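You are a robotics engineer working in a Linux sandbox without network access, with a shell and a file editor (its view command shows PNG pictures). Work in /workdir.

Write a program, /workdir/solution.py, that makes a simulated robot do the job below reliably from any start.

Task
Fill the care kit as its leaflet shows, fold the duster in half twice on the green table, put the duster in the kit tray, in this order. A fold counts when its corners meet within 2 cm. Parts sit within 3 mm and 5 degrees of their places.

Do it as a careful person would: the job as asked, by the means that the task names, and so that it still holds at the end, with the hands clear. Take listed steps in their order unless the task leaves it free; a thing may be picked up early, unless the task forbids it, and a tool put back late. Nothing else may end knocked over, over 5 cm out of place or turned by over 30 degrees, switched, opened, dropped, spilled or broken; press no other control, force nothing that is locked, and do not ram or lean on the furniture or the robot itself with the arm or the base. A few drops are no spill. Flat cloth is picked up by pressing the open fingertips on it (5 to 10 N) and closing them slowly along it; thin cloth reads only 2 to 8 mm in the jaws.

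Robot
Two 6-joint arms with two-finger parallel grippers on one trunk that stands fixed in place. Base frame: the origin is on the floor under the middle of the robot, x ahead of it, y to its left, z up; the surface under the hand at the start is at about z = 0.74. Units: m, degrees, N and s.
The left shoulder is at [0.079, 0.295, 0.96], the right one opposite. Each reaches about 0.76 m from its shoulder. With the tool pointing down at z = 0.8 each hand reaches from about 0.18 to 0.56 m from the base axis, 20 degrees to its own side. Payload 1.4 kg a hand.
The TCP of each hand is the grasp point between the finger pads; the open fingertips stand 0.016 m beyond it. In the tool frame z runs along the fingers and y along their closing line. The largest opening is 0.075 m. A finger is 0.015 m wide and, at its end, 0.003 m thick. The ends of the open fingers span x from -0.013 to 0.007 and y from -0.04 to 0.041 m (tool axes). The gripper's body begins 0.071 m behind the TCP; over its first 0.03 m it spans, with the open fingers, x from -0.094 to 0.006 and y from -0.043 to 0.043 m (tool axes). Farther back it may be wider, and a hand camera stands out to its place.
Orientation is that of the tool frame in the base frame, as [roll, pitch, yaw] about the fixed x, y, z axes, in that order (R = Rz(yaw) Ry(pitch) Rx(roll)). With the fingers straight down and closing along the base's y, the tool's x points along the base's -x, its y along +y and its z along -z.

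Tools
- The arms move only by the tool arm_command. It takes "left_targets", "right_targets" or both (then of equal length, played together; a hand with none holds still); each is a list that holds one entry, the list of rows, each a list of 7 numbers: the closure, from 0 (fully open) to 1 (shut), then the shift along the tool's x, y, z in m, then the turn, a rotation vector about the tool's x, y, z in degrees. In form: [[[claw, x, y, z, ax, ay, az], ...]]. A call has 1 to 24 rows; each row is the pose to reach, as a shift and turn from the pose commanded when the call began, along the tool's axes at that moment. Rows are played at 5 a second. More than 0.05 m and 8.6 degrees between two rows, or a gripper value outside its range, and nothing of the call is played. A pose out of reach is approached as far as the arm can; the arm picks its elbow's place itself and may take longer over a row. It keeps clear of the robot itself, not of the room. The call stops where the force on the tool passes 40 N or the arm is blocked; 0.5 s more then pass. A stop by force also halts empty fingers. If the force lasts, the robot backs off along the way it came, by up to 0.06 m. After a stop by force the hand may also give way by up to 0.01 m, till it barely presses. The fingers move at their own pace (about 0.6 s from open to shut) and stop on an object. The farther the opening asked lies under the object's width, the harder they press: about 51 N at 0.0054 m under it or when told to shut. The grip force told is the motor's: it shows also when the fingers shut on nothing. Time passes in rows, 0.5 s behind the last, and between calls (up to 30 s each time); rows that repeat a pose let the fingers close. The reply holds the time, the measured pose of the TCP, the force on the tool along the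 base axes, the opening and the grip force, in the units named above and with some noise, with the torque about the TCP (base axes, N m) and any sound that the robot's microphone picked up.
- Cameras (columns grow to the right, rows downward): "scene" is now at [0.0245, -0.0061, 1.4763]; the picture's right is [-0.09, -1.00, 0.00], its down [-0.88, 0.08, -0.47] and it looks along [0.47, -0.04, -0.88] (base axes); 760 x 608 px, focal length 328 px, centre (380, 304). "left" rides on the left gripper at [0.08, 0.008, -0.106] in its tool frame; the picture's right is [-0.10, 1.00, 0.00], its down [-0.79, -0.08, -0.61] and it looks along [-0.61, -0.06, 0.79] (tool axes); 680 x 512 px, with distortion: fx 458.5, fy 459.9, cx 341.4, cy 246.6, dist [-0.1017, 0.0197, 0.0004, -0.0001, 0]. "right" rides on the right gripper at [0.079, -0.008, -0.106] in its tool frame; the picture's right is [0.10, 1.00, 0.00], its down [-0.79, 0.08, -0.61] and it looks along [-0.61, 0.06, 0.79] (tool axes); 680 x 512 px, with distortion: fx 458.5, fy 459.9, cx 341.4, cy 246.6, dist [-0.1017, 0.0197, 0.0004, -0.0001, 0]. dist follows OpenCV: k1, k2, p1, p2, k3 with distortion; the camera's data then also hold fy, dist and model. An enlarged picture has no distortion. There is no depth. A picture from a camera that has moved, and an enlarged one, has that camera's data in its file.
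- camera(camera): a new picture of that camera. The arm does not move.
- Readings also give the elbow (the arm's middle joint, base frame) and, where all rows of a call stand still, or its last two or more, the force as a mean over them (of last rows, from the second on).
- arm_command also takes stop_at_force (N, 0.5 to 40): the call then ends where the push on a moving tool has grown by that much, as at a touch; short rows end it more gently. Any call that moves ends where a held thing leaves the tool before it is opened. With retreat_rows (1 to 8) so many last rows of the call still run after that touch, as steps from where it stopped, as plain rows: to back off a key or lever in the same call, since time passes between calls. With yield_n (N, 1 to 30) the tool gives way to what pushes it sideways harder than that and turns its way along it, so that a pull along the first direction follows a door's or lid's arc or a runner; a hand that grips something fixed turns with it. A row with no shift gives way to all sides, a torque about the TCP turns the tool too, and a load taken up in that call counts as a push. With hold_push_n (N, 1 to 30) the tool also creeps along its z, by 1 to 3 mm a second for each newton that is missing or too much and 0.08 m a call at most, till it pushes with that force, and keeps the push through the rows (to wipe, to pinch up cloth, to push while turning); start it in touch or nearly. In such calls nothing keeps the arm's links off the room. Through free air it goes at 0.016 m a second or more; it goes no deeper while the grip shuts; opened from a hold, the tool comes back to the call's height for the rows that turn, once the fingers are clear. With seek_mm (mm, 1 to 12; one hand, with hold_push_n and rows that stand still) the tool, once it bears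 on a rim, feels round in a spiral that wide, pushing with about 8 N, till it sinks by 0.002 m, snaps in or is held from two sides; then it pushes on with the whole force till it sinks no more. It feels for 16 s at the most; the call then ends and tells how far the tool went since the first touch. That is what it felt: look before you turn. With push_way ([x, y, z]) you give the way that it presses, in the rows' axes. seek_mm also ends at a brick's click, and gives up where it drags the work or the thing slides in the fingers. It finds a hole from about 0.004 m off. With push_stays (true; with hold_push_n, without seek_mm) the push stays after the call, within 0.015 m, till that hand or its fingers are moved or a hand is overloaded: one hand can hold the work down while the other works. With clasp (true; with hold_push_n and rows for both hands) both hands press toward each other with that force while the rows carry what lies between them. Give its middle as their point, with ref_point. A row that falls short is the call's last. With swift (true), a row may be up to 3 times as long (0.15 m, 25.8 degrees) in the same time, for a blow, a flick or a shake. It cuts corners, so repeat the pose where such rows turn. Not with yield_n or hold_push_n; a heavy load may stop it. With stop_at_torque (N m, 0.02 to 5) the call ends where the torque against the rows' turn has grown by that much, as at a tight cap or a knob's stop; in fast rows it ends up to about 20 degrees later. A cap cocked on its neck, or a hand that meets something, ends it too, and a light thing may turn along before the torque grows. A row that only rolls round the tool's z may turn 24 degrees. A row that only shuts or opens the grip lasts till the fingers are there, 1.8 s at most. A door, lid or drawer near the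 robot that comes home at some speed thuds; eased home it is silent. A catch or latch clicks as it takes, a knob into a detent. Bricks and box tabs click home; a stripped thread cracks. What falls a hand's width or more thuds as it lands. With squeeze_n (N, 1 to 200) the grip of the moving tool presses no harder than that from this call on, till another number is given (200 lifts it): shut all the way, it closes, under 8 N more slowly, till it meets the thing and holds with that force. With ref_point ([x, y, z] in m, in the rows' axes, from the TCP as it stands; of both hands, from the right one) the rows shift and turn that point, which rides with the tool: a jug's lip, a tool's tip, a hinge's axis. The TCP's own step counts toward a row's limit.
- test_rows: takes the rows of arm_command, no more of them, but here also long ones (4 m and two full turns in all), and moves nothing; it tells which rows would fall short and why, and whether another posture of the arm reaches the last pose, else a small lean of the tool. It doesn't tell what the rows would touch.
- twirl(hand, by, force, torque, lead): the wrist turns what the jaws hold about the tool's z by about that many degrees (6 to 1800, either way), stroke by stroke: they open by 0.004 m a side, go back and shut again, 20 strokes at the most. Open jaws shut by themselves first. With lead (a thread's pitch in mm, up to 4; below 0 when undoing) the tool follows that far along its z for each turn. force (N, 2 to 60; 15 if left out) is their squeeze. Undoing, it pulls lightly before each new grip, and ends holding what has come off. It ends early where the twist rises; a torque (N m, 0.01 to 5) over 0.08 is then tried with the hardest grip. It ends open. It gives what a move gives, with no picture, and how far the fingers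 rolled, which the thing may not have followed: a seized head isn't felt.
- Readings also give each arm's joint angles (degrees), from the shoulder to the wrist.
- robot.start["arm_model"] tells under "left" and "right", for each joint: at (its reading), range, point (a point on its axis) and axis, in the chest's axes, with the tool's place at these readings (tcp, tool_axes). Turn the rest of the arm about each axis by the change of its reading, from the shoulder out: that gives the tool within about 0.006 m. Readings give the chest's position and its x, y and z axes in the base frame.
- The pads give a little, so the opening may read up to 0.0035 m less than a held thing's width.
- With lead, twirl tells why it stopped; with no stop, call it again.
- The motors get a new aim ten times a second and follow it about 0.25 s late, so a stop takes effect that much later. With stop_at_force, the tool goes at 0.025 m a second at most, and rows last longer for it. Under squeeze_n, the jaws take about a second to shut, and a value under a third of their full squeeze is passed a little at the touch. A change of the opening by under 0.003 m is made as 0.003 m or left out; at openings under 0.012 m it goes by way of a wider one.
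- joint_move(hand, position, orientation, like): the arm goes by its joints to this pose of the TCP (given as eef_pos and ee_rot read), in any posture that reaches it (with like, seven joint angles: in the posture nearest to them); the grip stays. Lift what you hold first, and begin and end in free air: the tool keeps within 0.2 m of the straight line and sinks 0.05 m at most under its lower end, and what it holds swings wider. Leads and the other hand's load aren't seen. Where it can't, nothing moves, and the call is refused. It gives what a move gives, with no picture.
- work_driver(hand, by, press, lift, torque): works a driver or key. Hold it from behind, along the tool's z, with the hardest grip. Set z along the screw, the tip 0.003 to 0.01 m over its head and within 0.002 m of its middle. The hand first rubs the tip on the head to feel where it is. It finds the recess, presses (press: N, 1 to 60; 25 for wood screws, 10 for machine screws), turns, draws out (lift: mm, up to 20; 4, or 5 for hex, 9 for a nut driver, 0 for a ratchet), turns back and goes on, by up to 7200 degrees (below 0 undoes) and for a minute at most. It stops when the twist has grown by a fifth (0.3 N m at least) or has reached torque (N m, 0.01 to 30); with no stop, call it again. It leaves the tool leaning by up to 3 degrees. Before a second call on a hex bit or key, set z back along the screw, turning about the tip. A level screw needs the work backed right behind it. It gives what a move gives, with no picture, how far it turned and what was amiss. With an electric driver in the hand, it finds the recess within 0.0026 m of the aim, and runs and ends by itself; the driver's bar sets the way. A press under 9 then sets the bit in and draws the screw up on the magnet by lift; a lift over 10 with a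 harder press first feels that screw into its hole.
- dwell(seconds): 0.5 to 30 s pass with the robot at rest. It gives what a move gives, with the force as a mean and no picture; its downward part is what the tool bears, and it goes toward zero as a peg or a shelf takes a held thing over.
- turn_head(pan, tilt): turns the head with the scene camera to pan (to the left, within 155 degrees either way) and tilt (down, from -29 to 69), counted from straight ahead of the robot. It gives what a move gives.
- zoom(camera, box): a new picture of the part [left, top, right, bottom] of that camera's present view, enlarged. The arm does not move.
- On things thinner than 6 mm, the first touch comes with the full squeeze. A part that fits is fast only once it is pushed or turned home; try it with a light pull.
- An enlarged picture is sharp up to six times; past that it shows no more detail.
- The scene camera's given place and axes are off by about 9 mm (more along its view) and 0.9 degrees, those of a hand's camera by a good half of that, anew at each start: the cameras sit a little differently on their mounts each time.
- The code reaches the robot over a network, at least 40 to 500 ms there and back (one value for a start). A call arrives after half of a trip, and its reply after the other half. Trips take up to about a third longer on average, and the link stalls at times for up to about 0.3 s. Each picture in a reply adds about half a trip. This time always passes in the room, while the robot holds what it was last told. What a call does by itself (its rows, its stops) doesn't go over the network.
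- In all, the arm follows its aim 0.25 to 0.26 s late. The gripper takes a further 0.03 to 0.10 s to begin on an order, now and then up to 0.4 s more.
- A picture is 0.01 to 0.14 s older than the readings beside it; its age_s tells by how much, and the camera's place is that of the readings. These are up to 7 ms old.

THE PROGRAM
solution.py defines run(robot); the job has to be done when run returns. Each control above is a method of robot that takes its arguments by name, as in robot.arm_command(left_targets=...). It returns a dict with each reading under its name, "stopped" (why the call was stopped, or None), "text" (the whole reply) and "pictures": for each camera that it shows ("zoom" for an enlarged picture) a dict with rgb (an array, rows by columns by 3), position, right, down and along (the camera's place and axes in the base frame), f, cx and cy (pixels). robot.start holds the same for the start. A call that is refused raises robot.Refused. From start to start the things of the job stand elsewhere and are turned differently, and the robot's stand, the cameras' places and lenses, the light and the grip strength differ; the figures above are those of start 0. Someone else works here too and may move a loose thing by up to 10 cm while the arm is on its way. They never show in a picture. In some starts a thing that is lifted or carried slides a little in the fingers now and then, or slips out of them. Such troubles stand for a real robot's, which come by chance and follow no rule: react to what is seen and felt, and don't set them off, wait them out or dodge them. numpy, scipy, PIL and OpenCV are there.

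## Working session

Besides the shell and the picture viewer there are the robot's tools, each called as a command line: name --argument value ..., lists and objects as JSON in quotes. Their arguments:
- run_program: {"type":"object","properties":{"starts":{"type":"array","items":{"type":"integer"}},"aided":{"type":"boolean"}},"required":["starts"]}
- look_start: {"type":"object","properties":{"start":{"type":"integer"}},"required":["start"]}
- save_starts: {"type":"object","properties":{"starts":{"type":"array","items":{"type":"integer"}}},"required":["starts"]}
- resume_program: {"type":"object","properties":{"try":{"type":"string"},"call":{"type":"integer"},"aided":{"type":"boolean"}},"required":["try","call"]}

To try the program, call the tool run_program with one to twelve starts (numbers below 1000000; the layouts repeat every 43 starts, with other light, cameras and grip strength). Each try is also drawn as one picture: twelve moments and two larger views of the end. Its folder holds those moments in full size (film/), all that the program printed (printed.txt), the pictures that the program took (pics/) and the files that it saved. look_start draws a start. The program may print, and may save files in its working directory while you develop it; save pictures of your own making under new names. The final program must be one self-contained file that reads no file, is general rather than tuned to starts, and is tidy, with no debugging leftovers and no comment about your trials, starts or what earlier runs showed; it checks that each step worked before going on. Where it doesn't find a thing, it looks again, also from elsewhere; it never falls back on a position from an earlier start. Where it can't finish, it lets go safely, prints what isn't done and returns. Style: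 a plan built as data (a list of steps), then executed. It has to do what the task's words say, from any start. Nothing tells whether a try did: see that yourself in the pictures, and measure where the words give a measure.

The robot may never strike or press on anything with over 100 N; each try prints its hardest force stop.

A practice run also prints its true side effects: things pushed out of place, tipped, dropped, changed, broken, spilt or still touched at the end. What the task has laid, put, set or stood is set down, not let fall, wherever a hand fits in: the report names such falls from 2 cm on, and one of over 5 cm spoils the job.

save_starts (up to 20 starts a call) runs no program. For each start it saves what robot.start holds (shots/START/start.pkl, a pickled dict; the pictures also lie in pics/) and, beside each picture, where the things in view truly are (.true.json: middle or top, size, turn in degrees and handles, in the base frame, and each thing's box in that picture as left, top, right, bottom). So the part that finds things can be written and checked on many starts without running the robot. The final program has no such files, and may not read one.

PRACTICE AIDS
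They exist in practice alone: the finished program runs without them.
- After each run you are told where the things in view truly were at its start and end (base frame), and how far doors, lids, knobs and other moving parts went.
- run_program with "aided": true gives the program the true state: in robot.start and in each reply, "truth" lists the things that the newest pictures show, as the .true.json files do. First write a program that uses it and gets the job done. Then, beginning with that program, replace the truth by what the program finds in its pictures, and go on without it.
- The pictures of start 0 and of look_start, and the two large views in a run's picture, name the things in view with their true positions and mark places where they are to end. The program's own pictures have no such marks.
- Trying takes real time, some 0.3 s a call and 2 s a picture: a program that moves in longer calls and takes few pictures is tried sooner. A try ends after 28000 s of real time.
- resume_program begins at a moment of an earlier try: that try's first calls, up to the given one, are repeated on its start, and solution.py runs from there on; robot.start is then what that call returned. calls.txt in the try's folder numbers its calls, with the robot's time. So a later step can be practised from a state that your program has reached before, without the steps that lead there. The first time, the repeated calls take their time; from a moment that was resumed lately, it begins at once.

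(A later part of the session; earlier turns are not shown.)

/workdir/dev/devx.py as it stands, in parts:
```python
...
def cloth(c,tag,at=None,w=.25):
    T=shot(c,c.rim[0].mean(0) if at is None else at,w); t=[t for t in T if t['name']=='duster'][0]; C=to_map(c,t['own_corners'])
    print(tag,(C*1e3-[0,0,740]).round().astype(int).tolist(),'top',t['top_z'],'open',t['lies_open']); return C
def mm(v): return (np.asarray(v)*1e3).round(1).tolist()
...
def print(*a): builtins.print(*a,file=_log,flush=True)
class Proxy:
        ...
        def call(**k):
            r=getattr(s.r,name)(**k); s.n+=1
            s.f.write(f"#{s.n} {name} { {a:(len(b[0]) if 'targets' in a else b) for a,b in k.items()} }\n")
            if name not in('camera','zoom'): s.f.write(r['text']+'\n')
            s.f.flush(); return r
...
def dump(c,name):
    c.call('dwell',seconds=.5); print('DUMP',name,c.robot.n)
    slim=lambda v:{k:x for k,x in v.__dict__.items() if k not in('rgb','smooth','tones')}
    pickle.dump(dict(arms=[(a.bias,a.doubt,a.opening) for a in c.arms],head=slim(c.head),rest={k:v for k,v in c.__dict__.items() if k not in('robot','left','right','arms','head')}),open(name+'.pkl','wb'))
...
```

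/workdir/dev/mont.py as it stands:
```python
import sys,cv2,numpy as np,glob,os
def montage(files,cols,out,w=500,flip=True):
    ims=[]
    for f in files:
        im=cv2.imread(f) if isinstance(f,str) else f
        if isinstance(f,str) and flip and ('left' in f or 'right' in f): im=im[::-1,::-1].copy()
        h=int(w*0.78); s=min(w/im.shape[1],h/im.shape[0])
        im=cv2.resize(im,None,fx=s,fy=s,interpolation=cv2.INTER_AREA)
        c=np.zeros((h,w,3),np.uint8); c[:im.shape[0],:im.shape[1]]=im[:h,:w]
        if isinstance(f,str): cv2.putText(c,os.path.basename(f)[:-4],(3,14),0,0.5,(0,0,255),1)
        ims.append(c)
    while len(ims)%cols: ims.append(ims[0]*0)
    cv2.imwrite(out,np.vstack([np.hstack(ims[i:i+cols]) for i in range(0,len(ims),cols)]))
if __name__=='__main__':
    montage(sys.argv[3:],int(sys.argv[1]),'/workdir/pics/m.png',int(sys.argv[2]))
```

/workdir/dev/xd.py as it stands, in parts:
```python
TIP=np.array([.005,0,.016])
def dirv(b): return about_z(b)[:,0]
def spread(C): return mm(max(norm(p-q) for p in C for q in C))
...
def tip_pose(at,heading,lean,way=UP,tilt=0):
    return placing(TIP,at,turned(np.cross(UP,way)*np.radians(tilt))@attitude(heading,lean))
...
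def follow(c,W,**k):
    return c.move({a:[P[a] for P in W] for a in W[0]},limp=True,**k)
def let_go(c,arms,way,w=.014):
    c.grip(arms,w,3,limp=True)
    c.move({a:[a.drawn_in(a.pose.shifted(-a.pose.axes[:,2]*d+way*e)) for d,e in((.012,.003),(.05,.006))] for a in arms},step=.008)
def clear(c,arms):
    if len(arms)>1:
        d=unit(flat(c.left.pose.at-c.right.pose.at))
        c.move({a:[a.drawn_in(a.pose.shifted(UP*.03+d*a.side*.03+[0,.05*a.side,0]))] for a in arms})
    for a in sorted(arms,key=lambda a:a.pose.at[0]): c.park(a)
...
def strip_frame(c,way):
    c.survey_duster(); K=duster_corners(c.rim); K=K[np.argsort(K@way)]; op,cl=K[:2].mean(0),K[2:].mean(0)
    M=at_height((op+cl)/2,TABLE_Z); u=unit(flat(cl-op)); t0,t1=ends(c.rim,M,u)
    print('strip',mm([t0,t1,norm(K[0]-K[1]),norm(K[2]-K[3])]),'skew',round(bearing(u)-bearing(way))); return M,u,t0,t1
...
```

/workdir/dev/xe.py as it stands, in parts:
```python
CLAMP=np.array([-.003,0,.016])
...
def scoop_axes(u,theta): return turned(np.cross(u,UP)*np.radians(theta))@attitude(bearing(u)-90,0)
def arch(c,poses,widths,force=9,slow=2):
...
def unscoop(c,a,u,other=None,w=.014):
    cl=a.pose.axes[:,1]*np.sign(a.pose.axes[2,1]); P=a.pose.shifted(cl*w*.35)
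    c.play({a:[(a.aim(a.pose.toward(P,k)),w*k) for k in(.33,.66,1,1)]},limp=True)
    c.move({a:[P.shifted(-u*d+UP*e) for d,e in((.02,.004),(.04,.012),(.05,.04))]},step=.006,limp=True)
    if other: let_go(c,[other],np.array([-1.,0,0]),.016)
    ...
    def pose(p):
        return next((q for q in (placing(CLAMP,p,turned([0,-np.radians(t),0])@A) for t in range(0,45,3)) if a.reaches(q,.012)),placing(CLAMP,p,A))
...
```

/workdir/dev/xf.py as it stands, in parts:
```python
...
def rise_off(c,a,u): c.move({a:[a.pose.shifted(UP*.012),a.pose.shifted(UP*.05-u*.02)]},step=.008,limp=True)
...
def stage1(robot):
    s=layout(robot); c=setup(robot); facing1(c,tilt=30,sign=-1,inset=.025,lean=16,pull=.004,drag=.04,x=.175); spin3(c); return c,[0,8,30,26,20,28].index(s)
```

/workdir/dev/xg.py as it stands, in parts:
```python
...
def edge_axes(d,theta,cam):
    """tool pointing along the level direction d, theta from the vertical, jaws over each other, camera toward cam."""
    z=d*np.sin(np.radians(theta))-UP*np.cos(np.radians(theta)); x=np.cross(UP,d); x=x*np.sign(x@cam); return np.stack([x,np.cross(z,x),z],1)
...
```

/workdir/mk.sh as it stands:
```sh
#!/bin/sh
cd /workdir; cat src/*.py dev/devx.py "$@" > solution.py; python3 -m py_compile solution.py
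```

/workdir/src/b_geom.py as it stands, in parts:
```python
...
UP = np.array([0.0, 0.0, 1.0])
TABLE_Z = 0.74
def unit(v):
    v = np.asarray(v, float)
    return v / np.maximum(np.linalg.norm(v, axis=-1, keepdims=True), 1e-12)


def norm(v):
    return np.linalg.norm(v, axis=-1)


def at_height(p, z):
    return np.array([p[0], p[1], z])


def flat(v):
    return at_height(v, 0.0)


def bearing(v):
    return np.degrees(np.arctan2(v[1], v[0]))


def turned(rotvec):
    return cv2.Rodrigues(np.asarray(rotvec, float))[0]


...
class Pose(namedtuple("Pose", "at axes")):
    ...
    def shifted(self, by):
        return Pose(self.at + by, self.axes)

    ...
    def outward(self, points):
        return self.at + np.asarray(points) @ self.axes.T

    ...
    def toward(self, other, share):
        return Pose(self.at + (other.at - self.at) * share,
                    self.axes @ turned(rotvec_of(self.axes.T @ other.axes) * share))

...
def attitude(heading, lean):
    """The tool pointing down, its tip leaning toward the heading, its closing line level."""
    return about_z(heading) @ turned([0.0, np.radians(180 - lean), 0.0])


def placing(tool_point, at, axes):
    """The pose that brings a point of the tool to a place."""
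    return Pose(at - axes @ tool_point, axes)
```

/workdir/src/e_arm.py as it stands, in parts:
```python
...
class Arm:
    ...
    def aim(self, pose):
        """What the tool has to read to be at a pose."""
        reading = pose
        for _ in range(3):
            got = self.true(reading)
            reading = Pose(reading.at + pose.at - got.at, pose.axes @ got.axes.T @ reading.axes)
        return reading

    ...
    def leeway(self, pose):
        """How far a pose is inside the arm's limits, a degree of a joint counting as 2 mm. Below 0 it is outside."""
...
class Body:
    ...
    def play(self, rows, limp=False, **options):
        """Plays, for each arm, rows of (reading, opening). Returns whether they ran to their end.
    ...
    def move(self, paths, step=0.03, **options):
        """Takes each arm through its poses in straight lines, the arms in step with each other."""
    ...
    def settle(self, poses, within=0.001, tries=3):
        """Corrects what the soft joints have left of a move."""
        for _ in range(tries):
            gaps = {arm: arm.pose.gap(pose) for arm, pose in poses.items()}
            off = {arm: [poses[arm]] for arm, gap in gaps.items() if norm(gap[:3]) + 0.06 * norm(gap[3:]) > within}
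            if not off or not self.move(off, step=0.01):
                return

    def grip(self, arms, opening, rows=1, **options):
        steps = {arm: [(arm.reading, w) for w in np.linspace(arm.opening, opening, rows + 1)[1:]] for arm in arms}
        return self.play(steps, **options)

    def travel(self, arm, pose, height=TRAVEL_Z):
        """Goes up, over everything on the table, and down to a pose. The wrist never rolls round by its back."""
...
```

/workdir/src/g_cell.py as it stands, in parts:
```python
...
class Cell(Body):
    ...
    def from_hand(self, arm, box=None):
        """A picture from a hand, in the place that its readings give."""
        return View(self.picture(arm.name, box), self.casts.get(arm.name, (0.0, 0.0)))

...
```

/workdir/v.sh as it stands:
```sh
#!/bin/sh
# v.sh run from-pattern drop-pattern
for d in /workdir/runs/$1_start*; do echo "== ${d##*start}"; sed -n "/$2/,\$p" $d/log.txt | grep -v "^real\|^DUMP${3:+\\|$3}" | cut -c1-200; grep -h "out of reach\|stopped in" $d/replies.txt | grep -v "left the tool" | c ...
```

View /workdir/pics/m.png

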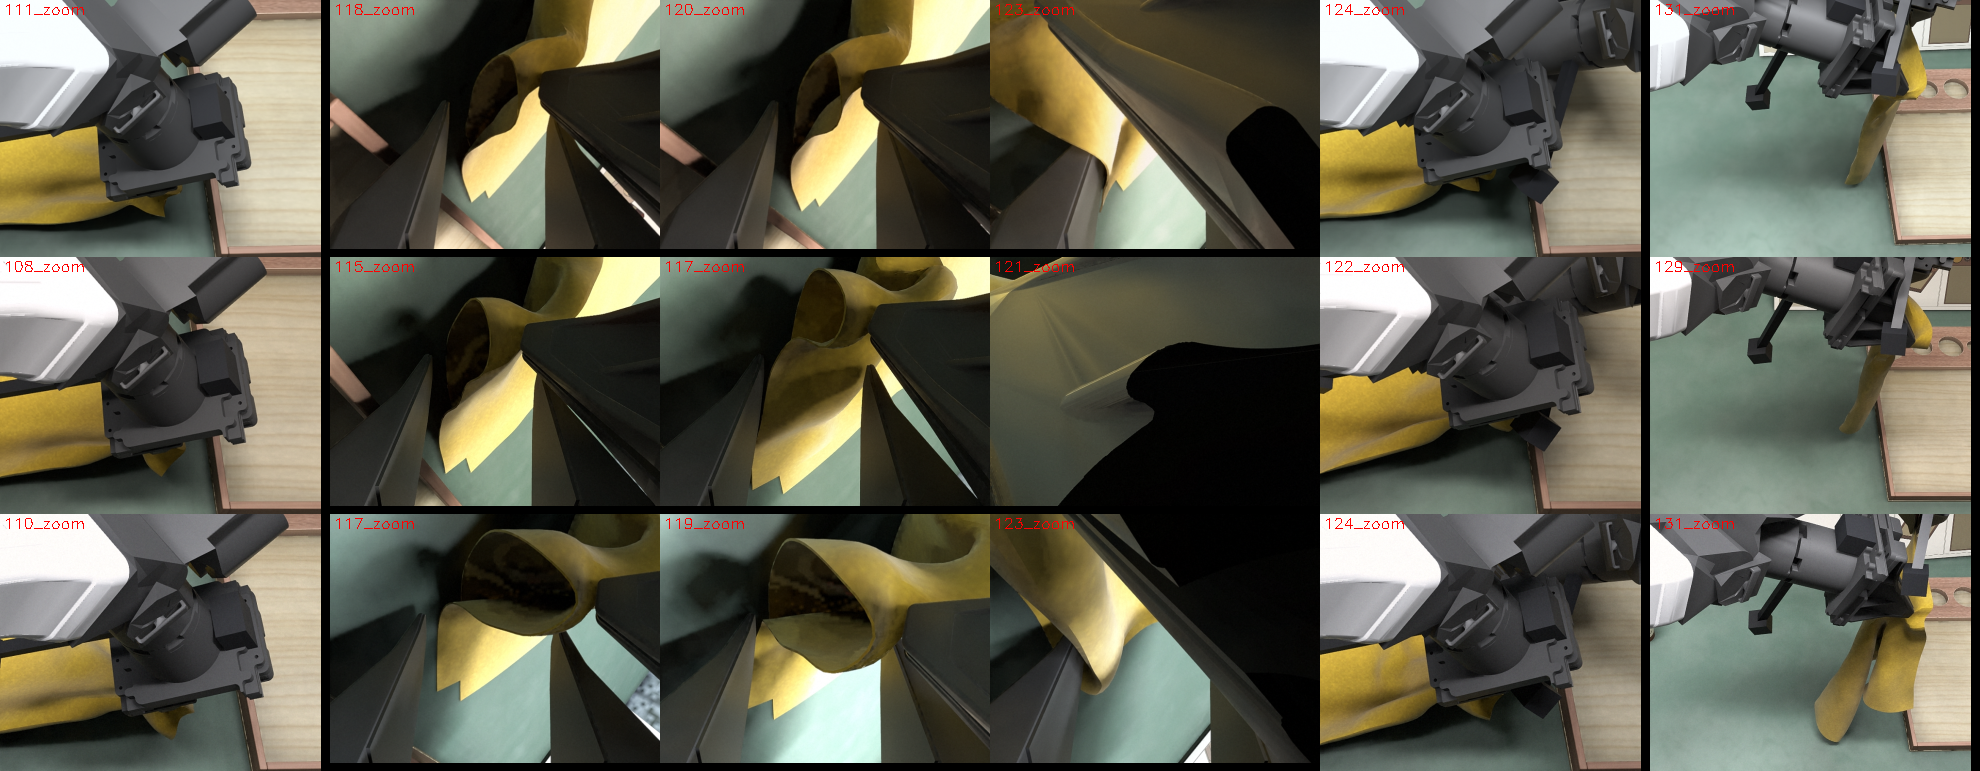

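```bash
cd /workdir
cat > dev/xi.py <<'E'
def enter(c,a,E,u,theta,w,reach,gap=.0005,floor=TABLE_Z):
    c.grip([a],w); th=np.radians(theta); A=edge_axes(u,theta,-XX)
    P=placing(CLAMP,at_height(E+u*(reach+w/2*np.cos(th)),floor+gap+(w/2+.0035)*np.sin(th)),A); out=P.shifted(-u*(reach+.012))
    if norm(a.pose.at-P.at)>.12: c.travel(a,out.shifted(UP*.035),height=.84)
    c.move({a:[out.shifted(UP*.035),out.shifted(UP*.003)]},step=.02); c.settle({a:out},tries=2)
    c.move({a:[P,P]},step=.006); print(' in',mm(a.pose.at-P.at),c.stopped and c.stopped[:40]); return P
def clamp(c,P,rise=.004):
    c.play({a:[(a.aim(p.toward(p.shifted(UP*rise),min(1,2*k))),a.opening*(1-k)) for k in np.linspace(0,1,8)[1:]]+[(a.aim(p.shifted(UP*rise)),0)]*2 for a,p in P.items()},limp=True)
def shake(c,P,amp=.04,n=4):
    rows={a:[(a.aim(p.shifted(UP*amp*k)),a.opening) for k in (1,0)*n+(0,)] for a,p in P.items()}; c.play(rows,limp=True)
def fold7(c,theta=49,stroke=.022,tilt=25,force=12,reach=.024,z=.008,drag=.04,L=.165,lean=16,ia=.022,ic=.018,left='scoop',right='scoop',pull=.01,off=0.,top_z=.175,w=.03,rl=.014,tent=.03,both=False,shk=0,wl=.075):
    C=cloth(c,'turned'); M,u,t0,t1=strip_frame(c,Y); n=np.cross(UP,u); R,Lf=c.right,c.left; h=bearing(u); M=M-n*off; mode={R:right,Lf:left}
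    P={R:tip_pose(M+u*(t0+ia),h,lean)}; W={R:(.075,.075-stroke if right=='scoop' else 0)}
    if left=='pinch': PL={Lf:tip_pose(M+u*(t1-ic),h+180,lean)}
    got=arch(c,P,W,force,slow=2 if right=='scoop' else 1); G={}
    if right=='scoop': rise_off(c,R,u); G[R]=enter(c,R,got[R]-u*ia,u,theta,w,reach)
    if left=='pinch': arch(c,PL,{Lf:(wl,0)},force,slow=1)
    else: G[Lf]=enter(c,Lf,M+u*t1,-u,theta,.034,rl)
    if Lf in G and not both: clamp(c,{Lf:G.pop(Lf)})
    if G:
        up={a:(G[a] if a in G else a.pose).shifted(UP*tent) for a in c.arms}; c.move({a:[p] for a,p in up.items()},step=.006,limp=True); c.from_hand(R,(130,60,550,376))
        clamp(c,{a:up[a].shifted(-unit(flat(up[a].axes[:,2]))*.003) for a in G},0)
    D=cloth(c,'held',M,.18); print(' w',R.width,Lf.width)
    pt={a:CLAMP if mode[a]=='scoop' else TIP for a in c.arms}; tips={a:a.pose.outward(pt[a]) for a in c.arms}; half=norm(flat(tips[R]-tips[Lf]))/2; M=at_height((tips[R]+tips[Lf])/2,TABLE_Z); print(' half',mm(half))
    way=-XX; end=np.array([.35,M[1],TABLE_Z+z]); top=end-way*(L+drag)+UP*(top_z-z)
    track=[(M+UP*.06,h,0),(M+UP*top_z,90,0),(top,90,tilt*.7),((top+end-way*.02)/2-UP*drag*.2,90,tilt*.8),(end-way*.02+UP*.006,90,tilt),(end,90,tilt)]
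    W=[]
    for i,(m,hh,t) in enumerate(track):
        d=dirv(hh)*(half+pull*(1 if i else .5)); up=UP*(.01 if i<4 else .003); th=theta if i<4 else 42
        for t in np.arange(t,50,3):
            T=turned(np.cross(UP,dirv(hh+90))*np.radians(t))
            Q={a:placing(CLAMP,m+d*a.side+up,T@scoop_axes(unit(d),-th*a.side)) if mode[a]=='scoop' else placing(TIP,m+d*a.side,T@attitude(hh+90+90*a.side,lean)) for a in c.arms}
            if min(a.leeway(p) for a,p in Q.items())>.012: break
        W.append(Q)
    follow(c,W[:2],step=.02); c.call('dwell',seconds=1); D=cloth(c,'f2 up',M+UP*.08,.16); print(' long',mm([D[3,2]-D[0,2],D[2,2]-D[1,2]]))
    if shk: shake(c,W[1],shk); c.call('dwell',seconds=1); D=cloth(c,'shaken',M+UP*.08,.16); print(' long',mm([D[3,2]-D[0,2],D[2,2]-D[1,2]]))
    c.from_hand(R); c.from_hand(Lf)
    follow(c,W[2:3],step=.02); follow(c,W[3:],step=.012); C=cloth(c,'f2 laid',end-way*.08,.16)
    for a in c.arms: unscoop(c,a,-u*a.side) if mode[a]=='scoop' else let_go(c,[a],way,.018)
    clear(c,c.arms); C=cloth(c,'fold2',end-way*.08,.14); print('SPREAD',spread(C),mm((C-C.mean(0))[:,:2])); return C
E
cat > dev/x20.py <<'E'
def experiment(robot):
    c,i=stage1(robot)
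    J=[dict(shk=.04),dict(both=True,tent=.05,shk=.04),dict(left='pinch',shk=.04),dict(left='pinch',ic=.01,wl=.06,stroke=.016),dict(left='pinch',right='pinch',ic=.012,shk=.04,pull=.004),dict(rl=.026,reach=.032,pull=.018,stroke=.028)][i]; print('VAR',J)
    fold7(c,**J); dump(c,'fold2')
E
./mk.sh dev/xd.py dev/xe.py dev/xf.py dev/xg.py dev/xi.py dev/x20.py
```

```text
(no output)
```

run_program --starts '[0,8,30,26,20,28]' --aided true

```text
start 0: the program ran to its end; ended at 248 s after 137 calls; force stops 0; side effects: none; picture: runs/033_start0/film.png
truly, at the start (base frame, m): polish tin middle [0.356, 0.335, 0.755], turned 120.0 degrees; oil bottle middle [0.445, 0.283, 0.779], turned 68.0 degrees; buffing brush middle [0.637, 0.288, 0.759], turned 42.0 degrees; filler stick middle [0.701, 0.227, 0.765], turned -64.0 degrees; filler stick middle [0.264, 0.264, 0.765], turned -78.0 degrees; duster middle [0.423, 0.032, 0.74], its own corners [[0.253, 0.196, 0.741], [0.262, -0.128, 0.741], [0.585, -0.125, 0.741], [0.576, 0.198, 0.741]], 100% lying open; green table top [0.535, -0.02, 0.74], turned -90.0 degrees; kit tray top [0.389, -0.286, 0.745], turned -90.0 degrees; kit tray middle [0.43, -0.286, 0.753], turned -90.0 degrees
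truly, at the end (base frame, m): polish tin middle [0.356, 0.335, 0.755], turned 120.0 degrees; oil bottle middle [0.445, 0.283, 0.779], turned 68.0 degrees; buffing brush middle [0.637, 0.288, 0.759], turned 42.0 degrees; filler stick middle [0.701, 0.227, 0.765], turned -64.0 degrees; filler stick middle [0.264, 0.264, 0.765], turned -78.0 degrees; duster middle [0.428, 0.071, 0.748], its own corners [[0.568, 0.108, 0.741], [0.468, 0.056, 0.74], [0.475, -0.023, 0.741], [0.505, -0.024, 0.747]], 35% lying open; green table top [0.535, -0.02, 0.74], turned -90.0 degrees; kit tray top [0.389, -0.286, 0.745], turned -90.0 degrees

start 8: the program ran to its end; ended at 276 s after 139 calls; force stops 0; side effects: none; picture: runs/033_start8/film.png
truly, at the start (base frame, m): polish tin middle [0.301, 0.248, 0.755], turned 179.0 degrees; oil bottle middle [0.621, 0.328, 0.779], turned 78.0 degrees; buffing brush middle [0.386, 0.275, 0.759], turned 40.0 degrees; filler stick middle [0.478, 0.333, 0.765], turned -32.0 degrees; filler stick middle [0.456, 0.285, 0.765], turned -167.0 degrees; duster middle [0.434, 0.024, 0.74], its own corners [[0.269, 0.193, 0.741], [0.268, -0.131, 0.741], [0.591, -0.137, 0.741], [0.592, 0.186, 0.741]], 100% lying open; green table top [0.535, -0.02, 0.74], turned -90.0 degrees; kit tray top [0.389, -0.286, 0.745], turned -90.0 degrees; kit tray middle [0.43, -0.286, 0.753], turned -90.0 degrees
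truly, at the end (base frame, m): polish tin middle [0.301, 0.248, 0.755], turned 179.0 degrees; oil bottle middle [0.621, 0.328, 0.779], turned 78.0 degrees; buffing brush middle [0.386, 0.275, 0.759], turned 40.0 degrees; filler stick middle [0.478, 0.333, 0.765], turned -32.0 degrees; filler stick middle [0.456, 0.285, 0.765], turned -167.0 degrees; duster middle [0.429, -0.014, 0.752], its own corners [[0.569, -0.039, 0.741], [0.278, -0.056, 0.749], [0.449, -0.12, 0.741], [0.485, -0.079, 0.741]], 31% lying open; green table top [0.535, -0.02, 0.74], turned -90.0 degrees; kit tray top [0.389, -0.286, 0.745], turned -90.0 degrees

start 30: the program ran to its end; ended at 294 s after 141 calls; force stops 0; side effects: none; picture: runs/033_start30/film.png
truly, at the start (base frame, m): polish tin middle [0.379, 0.441, 0.755], turned -51.0 degrees; oil bottle middle [0.397, 0.304, 0.779], turned 178.0 degrees; buffing brush middle [0.605, 0.307, 0.759], turned 144.0 degrees; filler stick middle [0.347, 0.27, 0.765], turned -53.0 degrees; filler stick middle [0.492, 0.451, 0.765], turned -105.0 degrees; duster middle [0.452, 0.068, 0.74], its own corners [[0.27, 0.22, 0.741], [0.301, -0.102, 0.741], [0.623, -0.078, 0.741], [0.592, 0.244, 0.741]], 100% lying open; green table top [0.535, 0.03, 0.74], turned -90.0 degrees; kit tray top [0.389, -0.236, 0.745], turned -90.0 degrees; kit tray middle [0.43, -0.236, 0.753], turned -90.0 degrees
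truly, at the end (base frame, m): polish tin middle [0.379, 0.441, 0.755], turned -51.0 degrees; oil bottle middle [0.397, 0.304, 0.779], turned 178.0 degrees; buffing brush middle [0.605, 0.307, 0.759], turned 144.0 degrees; filler stick middle [0.347, 0.27, 0.765], turned -53.0 degrees; filler stick middle [0.492, 0.451, 0.765], turned -105.0 degrees; duster middle [0.428, 0.108, 0.745], its own corners [[0.549, 0.079, 0.741], [0.52, 0.097, 0.741], [0.435, 0.013, 0.741], [0.493, 0.015, 0.741]], 31% lying open; green table top [0.535, 0.03, 0.74], turned -90.0 degrees; kit tray top [0.389, -0.236, 0.745], turned -90.0 degrees

start 26: the program ran to its end; ended at 313 s after 139 calls; force stops 0; side effects: none; picture: runs/033_start26/film.png
truly, at the start (base frame, m): polish tin middle [0.307, 0.231, 0.755], turned -177.0 degrees; oil bottle middle [0.482, 0.204, 0.779], turned -85.0 degrees; buffing brush middle [0.605, 0.262, 0.759], turned 98.0 degrees; filler stick middle [0.368, 0.268, 0.765], turned -46.0 degrees; filler stick middle [0.535, 0.211, 0.765], turned -162.0 degrees; duster middle [0.427, -0.013, 0.74], its own corners [[0.267, 0.161, 0.741], [0.256, -0.162, 0.741], [0.579, -0.18, 0.741], [0.59, 0.143, 0.741]], 100% lying open; green table top [0.535, -0.07, 0.74], turned -90.0 degrees; kit tray top [0.389, -0.336, 0.745], turned -90.0 degrees; kit tray middle [0.43, -0.336, 0.753], turned -90.0 degrees
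truly, at the end (base frame, m): polish tin middle [0.307, 0.231, 0.755], turned -177.0 degrees; oil bottle middle [0.482, 0.204, 0.779], turned -85.0 degrees; buffing brush middle [0.605, 0.262, 0.759], turned 98.0 degrees; filler stick middle [0.368, 0.268, 0.765], turned -46.0 degrees; filler stick middle [0.535, 0.211, 0.765], turned -162.0 degrees; duster middle [0.41, 0.039, 0.751], its own corners [[0.532, 0.049, 0.744], [0.473, 0.042, 0.741], [0.453, -0.051, 0.741], [0.499, -0.021, 0.741]], 29% lying open; green table top [0.535, -0.07, 0.74], turned -90.0 degrees; kit tray top [0.389, -0.336, 0.745], turned -90.0 degrees

start 20: the program ran to its end; ended at 300 s after 134 calls; force stops 0; side effects: none; picture: runs/033_start20/film.png
truly, at the start (base frame, m): polish tin middle [0.699, 0.158, 0.755], turned 107.0 degrees; oil bottle middle [0.356, 0.321, 0.779], turned -22.0 degrees; buffing brush middle [0.277, 0.382, 0.759], turned -9.0 degrees; filler stick middle [0.501, 0.25, 0.765], turned -168.0 degrees; filler stick middle [0.353, 0.246, 0.765], turned -26.0 degrees; duster middle [0.42, 0.011, 0.74], its own corners [[0.242, 0.168, 0.741], [0.265, -0.155, 0.741], [0.587, -0.139, 0.741], [0.565, 0.183, 0.741]], 100% lying open; green table top [0.535, -0.02, 0.74], turned -90.0 degrees; kit tray top [0.389, -0.286, 0.745], turned -90.0 degrees; kit tray middle [0.43, -0.286, 0.753], turned -90.0 degrees
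truly, at the end (base frame, m): polish tin middle [0.699, 0.158, 0.755], turned 107.0 degrees; oil bottle middle [0.356, 0.321, 0.779], turned -22.0 degrees; buffing brush middle [0.277, 0.382, 0.759], turned -9.0 degrees; filler stick middle [0.501, 0.25, 0.765], turned -168.0 degrees; filler stick middle [0.353, 0.246, 0.765], turned -26.0 degrees; duster middle [0.49, 0.021, 0.76], its own corners [[0.528, -0.074, 0.741], [0.509, -0.044, 0.741], [0.487, -0.05, 0.741], [0.515, -0.054, 0.743]], 21% lying open; green table top [0.535, -0.02, 0.74], turned -90.0 degrees; kit tray top [0.389, -0.286, 0.745], turned -90.0 degrees

start 28: the program ran to its end; ended at 260 s after 136 calls; force stops 0; side effects: none; picture: runs/033_start28/film.png
truly, at the start (base frame, m): polish tin middle [0.632, 0.287, 0.755], turned 166.0 degrees; oil bottle middle [0.336, 0.251, 0.779], turned -75.0 degrees; buffing brush middle [0.282, 0.401, 0.759], turned -177.0 degrees; filler stick middle [0.551, 0.331, 0.765], turned 133.0 degrees; filler stick middle [0.334, 0.373, 0.765], turned -18.0 degrees; duster middle [0.435, 0.049, 0.74], its own corners [[0.238, 0.181, 0.741], [0.303, -0.136, 0.741], [0.621, -0.077, 0.741], [0.556, 0.239, 0.741]], 100% lying open; green table top [0.535, -0.02, 0.74], turned -90.0 degrees; kit tray top [0.389, -0.286, 0.745], turned -90.0 degrees; kit tray middle [0.43, -0.286, 0.753], turned -90.0 degrees
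truly, at the end (base frame, m): polish tin middle [0.632, 0.287, 0.755], turned 166.0 degrees; oil bottle middle [0.336, 0.251, 0.779], turned -75.0 degrees; buffing brush middle [0.282, 0.401, 0.759], turned -177.0 degrees; filler stick middle [0.551, 0.331, 0.765], turned 133.0 degrees; filler stick middle [0.334, 0.373, 0.765], turned -18.0 degrees; duster middle [0.415, 0.064, 0.751], its own corners [[0.517, 0.113, 0.743], [0.44, 0.104, 0.741], [0.467, -0.016, 0.745], [0.47, -0.01, 0.741]], 32% lying open; green table top [0.535, -0.02, 0.74], turned -90.0 degrees; kit tray top [0.389, -0.286, 0.745], turned -90.0 degrees
```

```bash
cd /workdir; ./v.sh 033 '^VAR' 'plan\|^strip\|^f2 laid\|^fold2\|^turned\|pressed'; F=""; for s in 0 8 30 26 20 28; do D=runs/033_start$s/pics; F="$F $(ls $D/*.png | tail -5 | sed -n '1p;2p;3p;5p')"; done; python3 dev/mont.py 8 250 $F
```

```text
== 0
VAR {'shk': 0.04}
 in [0.5, -0.4, 0.2] None
 in [-0.6, -1.0, 2.2] None
held [[575, -28, 1], [276, -52, 1], [272, -51, 1], [561, -30, 1]] top 0.795 open 0.45
 w 0.0015 0.0018
 half 48.9
f2 up [[493, 100, 1], [399, 52, 1], [364, -22, 47], [428, -14, 57]] top 0.931 open 0.21
 long [56.0, 46.0]
shaken [[453, 99, 1], [394, 50, 1], [380, -22, 52], [424, -15, 65]] top 0.938 open 0.19
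 long [64.0, 51.0]
SPREAD 160.7 [[62.7, 79.8], [-36.4, 26.1], [-28.1, -52.7], [1.9, -53.2]]
== 20
VAR {'left': 'pinch', 'right': 'pinch', 'ic': 0.012, 'shk': 0.04, 'pull': 0.004}
held [[557, -67, 1], [311, -87, 1], [306, -89, 2], [538, -72, 1]] top 0.771 open 0.46
 w 0.0025 0.059
 half 62.6
f2 up [[559, -67, 1], [312, -88, 1], [306, -90, 2], [540, -73, 1]] top 0.771 open 0.46
 long [0.0, 1.0]
shaken [[555, -68, 1], [320, -86, 1], [314, -88, 2], [531, -72, 1]] top 0.787 open 0.46
 long [0.0, 1.0]
SPREAD 47.5 [[18.2, -18.6], [-0.7, 11.5], [-22.7, 5.6], [5.3, 1.5]]
left hand out of reach, approached as far as the arm can: row 4 (row 4: the arm would meet the other arm; short by 0.015 m and 3.0
left hand out of reach, approached as far as the arm can: row 7 (row 7: the arm would meet the other arm; short by 0.012 m and 0.0
left hand out of reach, approached as far as the arm can: row 1 (row 1: the arm would meet the other arm; short by 0.008 m and 0.0
== 26
VAR {'left': 'pinch', 'ic': 0.01, 'wl': 0.06, 'stroke': 0.016}
 in [-0.6, -0.8, 1.1] None
held [[578, -38, 1], [280, -63, 1], [280, -60, 2], [567, -36, 2]] top 0.793 open 0.43
 w 0.0016 0.0024
 half 56.3
f2 up [[442, 20, 1], [393, 29, 1], [398, -54, 48], [437, -44, 55]] top 0.939 open 0.14
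 long [54.0, 47.0]
SPREAD 127.5 [[42.3, 44.7], [-16.7, 37.1], [-35.6, -56.1], [10.0, -25.6]]
== 28
VAR {'rl': 0.026, 'reach': 0.032, 'pull': 0.018, 'stroke': 0.028}
 in [-0.9, -0.2, 1.7] None
 in [-2.0, 0.1, 0.6] None
held [[572, -55, 1], [283, -67, 1], [279, -68, 2], [556, -54, 2]] top 0.795 open 0.42
 w 0.0016 0.0017
 half 38.9
f2 up [[479, 113, 1], [384, 125, 1], [361, -43, 48], [464, -42, 63]] top 0.932 open 0.23
 long [62.0, 47.0]
SPREAD 138.4 [[43.6, 65.2], [-33.4, 56.3], [-6.6, -63.7], [-3.6, -57.7]]
== 30
VAR {'left': 'pinch', 'shk': 0.04}
 in [-2.5, -0.1, 2.0] None
held [[568, 42, 1], [287, 12, 1], [286, 14, 2], [555, 39, 2]] top 0.789 open 0.4
 w 0.0015 0.0034
 half 54.0
f2 up [[451, 88, 1], [393, 101, 1], [368, 29, 45], [427, 28, 43]] top 0.933 open 0.13
 long [42.0, 44.0]
shaken [[428, 90, 1], [411, 97, 1], [371, 27, 49], [417, 24, 51]] top 0.94 open 0.11
 long [50.0, 48.0]
SPREAD 131.7 [[49.6, 28.3], [20.5, 46.1], [-64.0, -38.4], [-6.0, -36.0]]
== 8
VAR {'both': True, 'tent': 0.05, 'shk': 0.04}
 in [-1.0, 0.1, 1.2] None
 in [-1.3, 0.6, -0.3] None
held [[573, -49, 1], [273, -72, 1], [271, -72, 8], [555, -52, 1]] top 0.807 open 0.48
 w 0.0015 0.0
 half 50.4
f2 up [[573, -49, 1], [272, -71, 1], [433, -72, 53], [398, -55, 47]] top 0.928 open 0.36
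 long [46.0, 52.0]
shaken [[573, -49, 1], [272, -71, 1], [434, -80, 58], [382, -63, 53]] top 0.93 open 0.33
 long [52.0, 57.0]
SPREAD 291.6 [[123.9, 33.8], [-167.2, 18.4], [3.5, -46.5], [39.7, -5.7]]
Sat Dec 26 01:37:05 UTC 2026
```

View /workdir/pics/m.png

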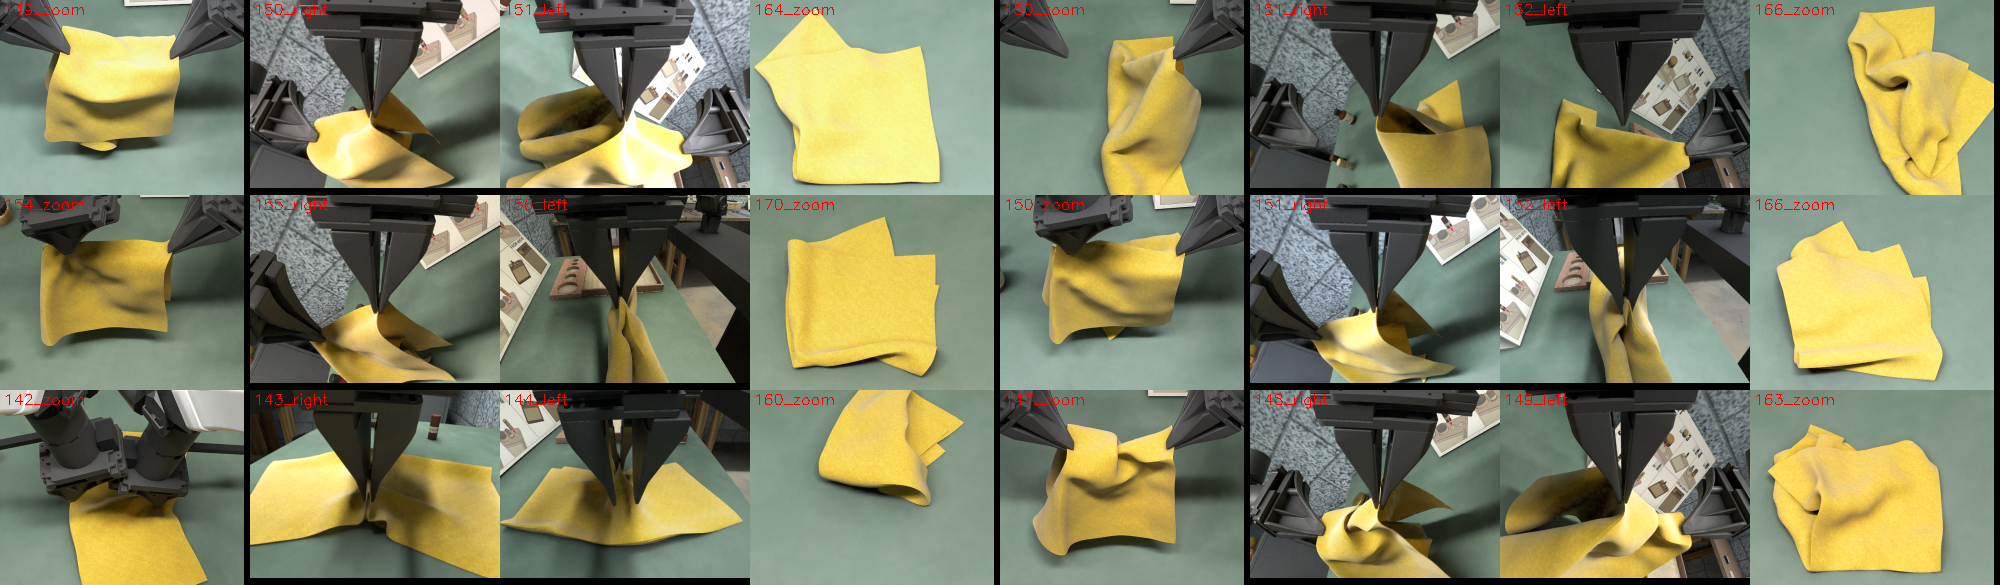

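```bash
cd /workdir && ls dev src runs | head -150
```

```text
dev:
base.py
camx.pkl
devx.py
e1.py
e2.py
e3.py
e4.py
e5.py
kin0.py
lib.py
mont.py
poses.pkl
queue.json
t1.py
t10.py
t11.py
t12.py
t13.py
t14.py
t15.py
t16.py
t2.py
t20.py
t21.py
t22.py
t23.py
t24.py
t25.py
t3.py
t30.py
t31.py
t4.py
t5.py
t6.py
t7.py
t8.py
t9.py
tab.pkl
vis.py
x0.npy
x1.py
x10.py
x11.py
x12.py
x13.py
x14.py
x15.py
x16.py
x17.py
x18.py
x19.py
x2.py
x20.py
x3.py
x4.py
x5.py
x6.py
x7.py
x8.py
x9.py
xc.py
xd.py
xe.py
xf.py
xg.py
xh.py
xi.py

runs:
002_start1
005_start0
006_start0
006_start9
007_start0
008_start0
009_start0
010_start1
010_start11
010_start13
010_start16
010_start2
010_start20
010_start27
010_start31
010_start36
010_start39
010_start42
010_start5
011_start14
011_start22
011_start25
011_start3
011_start37
011_start7
012_start0
012_start20
012_start26
012_start40
012_start7
012_start8
013_start0
013_start20
013_start26
013_start40
013_start7
013_start8
014_start0
014_start14
014_start27
014_start29
014_start3
014_start7
015_start0
015_start20
015_start27
015_start40
015_start7
015_start8
016_start0
016_start20
016_start26
016_start27
016_start7
016_start8
017_start0
017_start20
017_start26
017_start27
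017_start7
017_start8
018_start0
018_start19
018_start20
018_start26
018_start7
018_start8
019_start0
020_start0
020_start2
020_start26
020_start30
020_start4
020_start8
021_start0
021_start2
021_start26
021_start28
021_start30
021_start8
```

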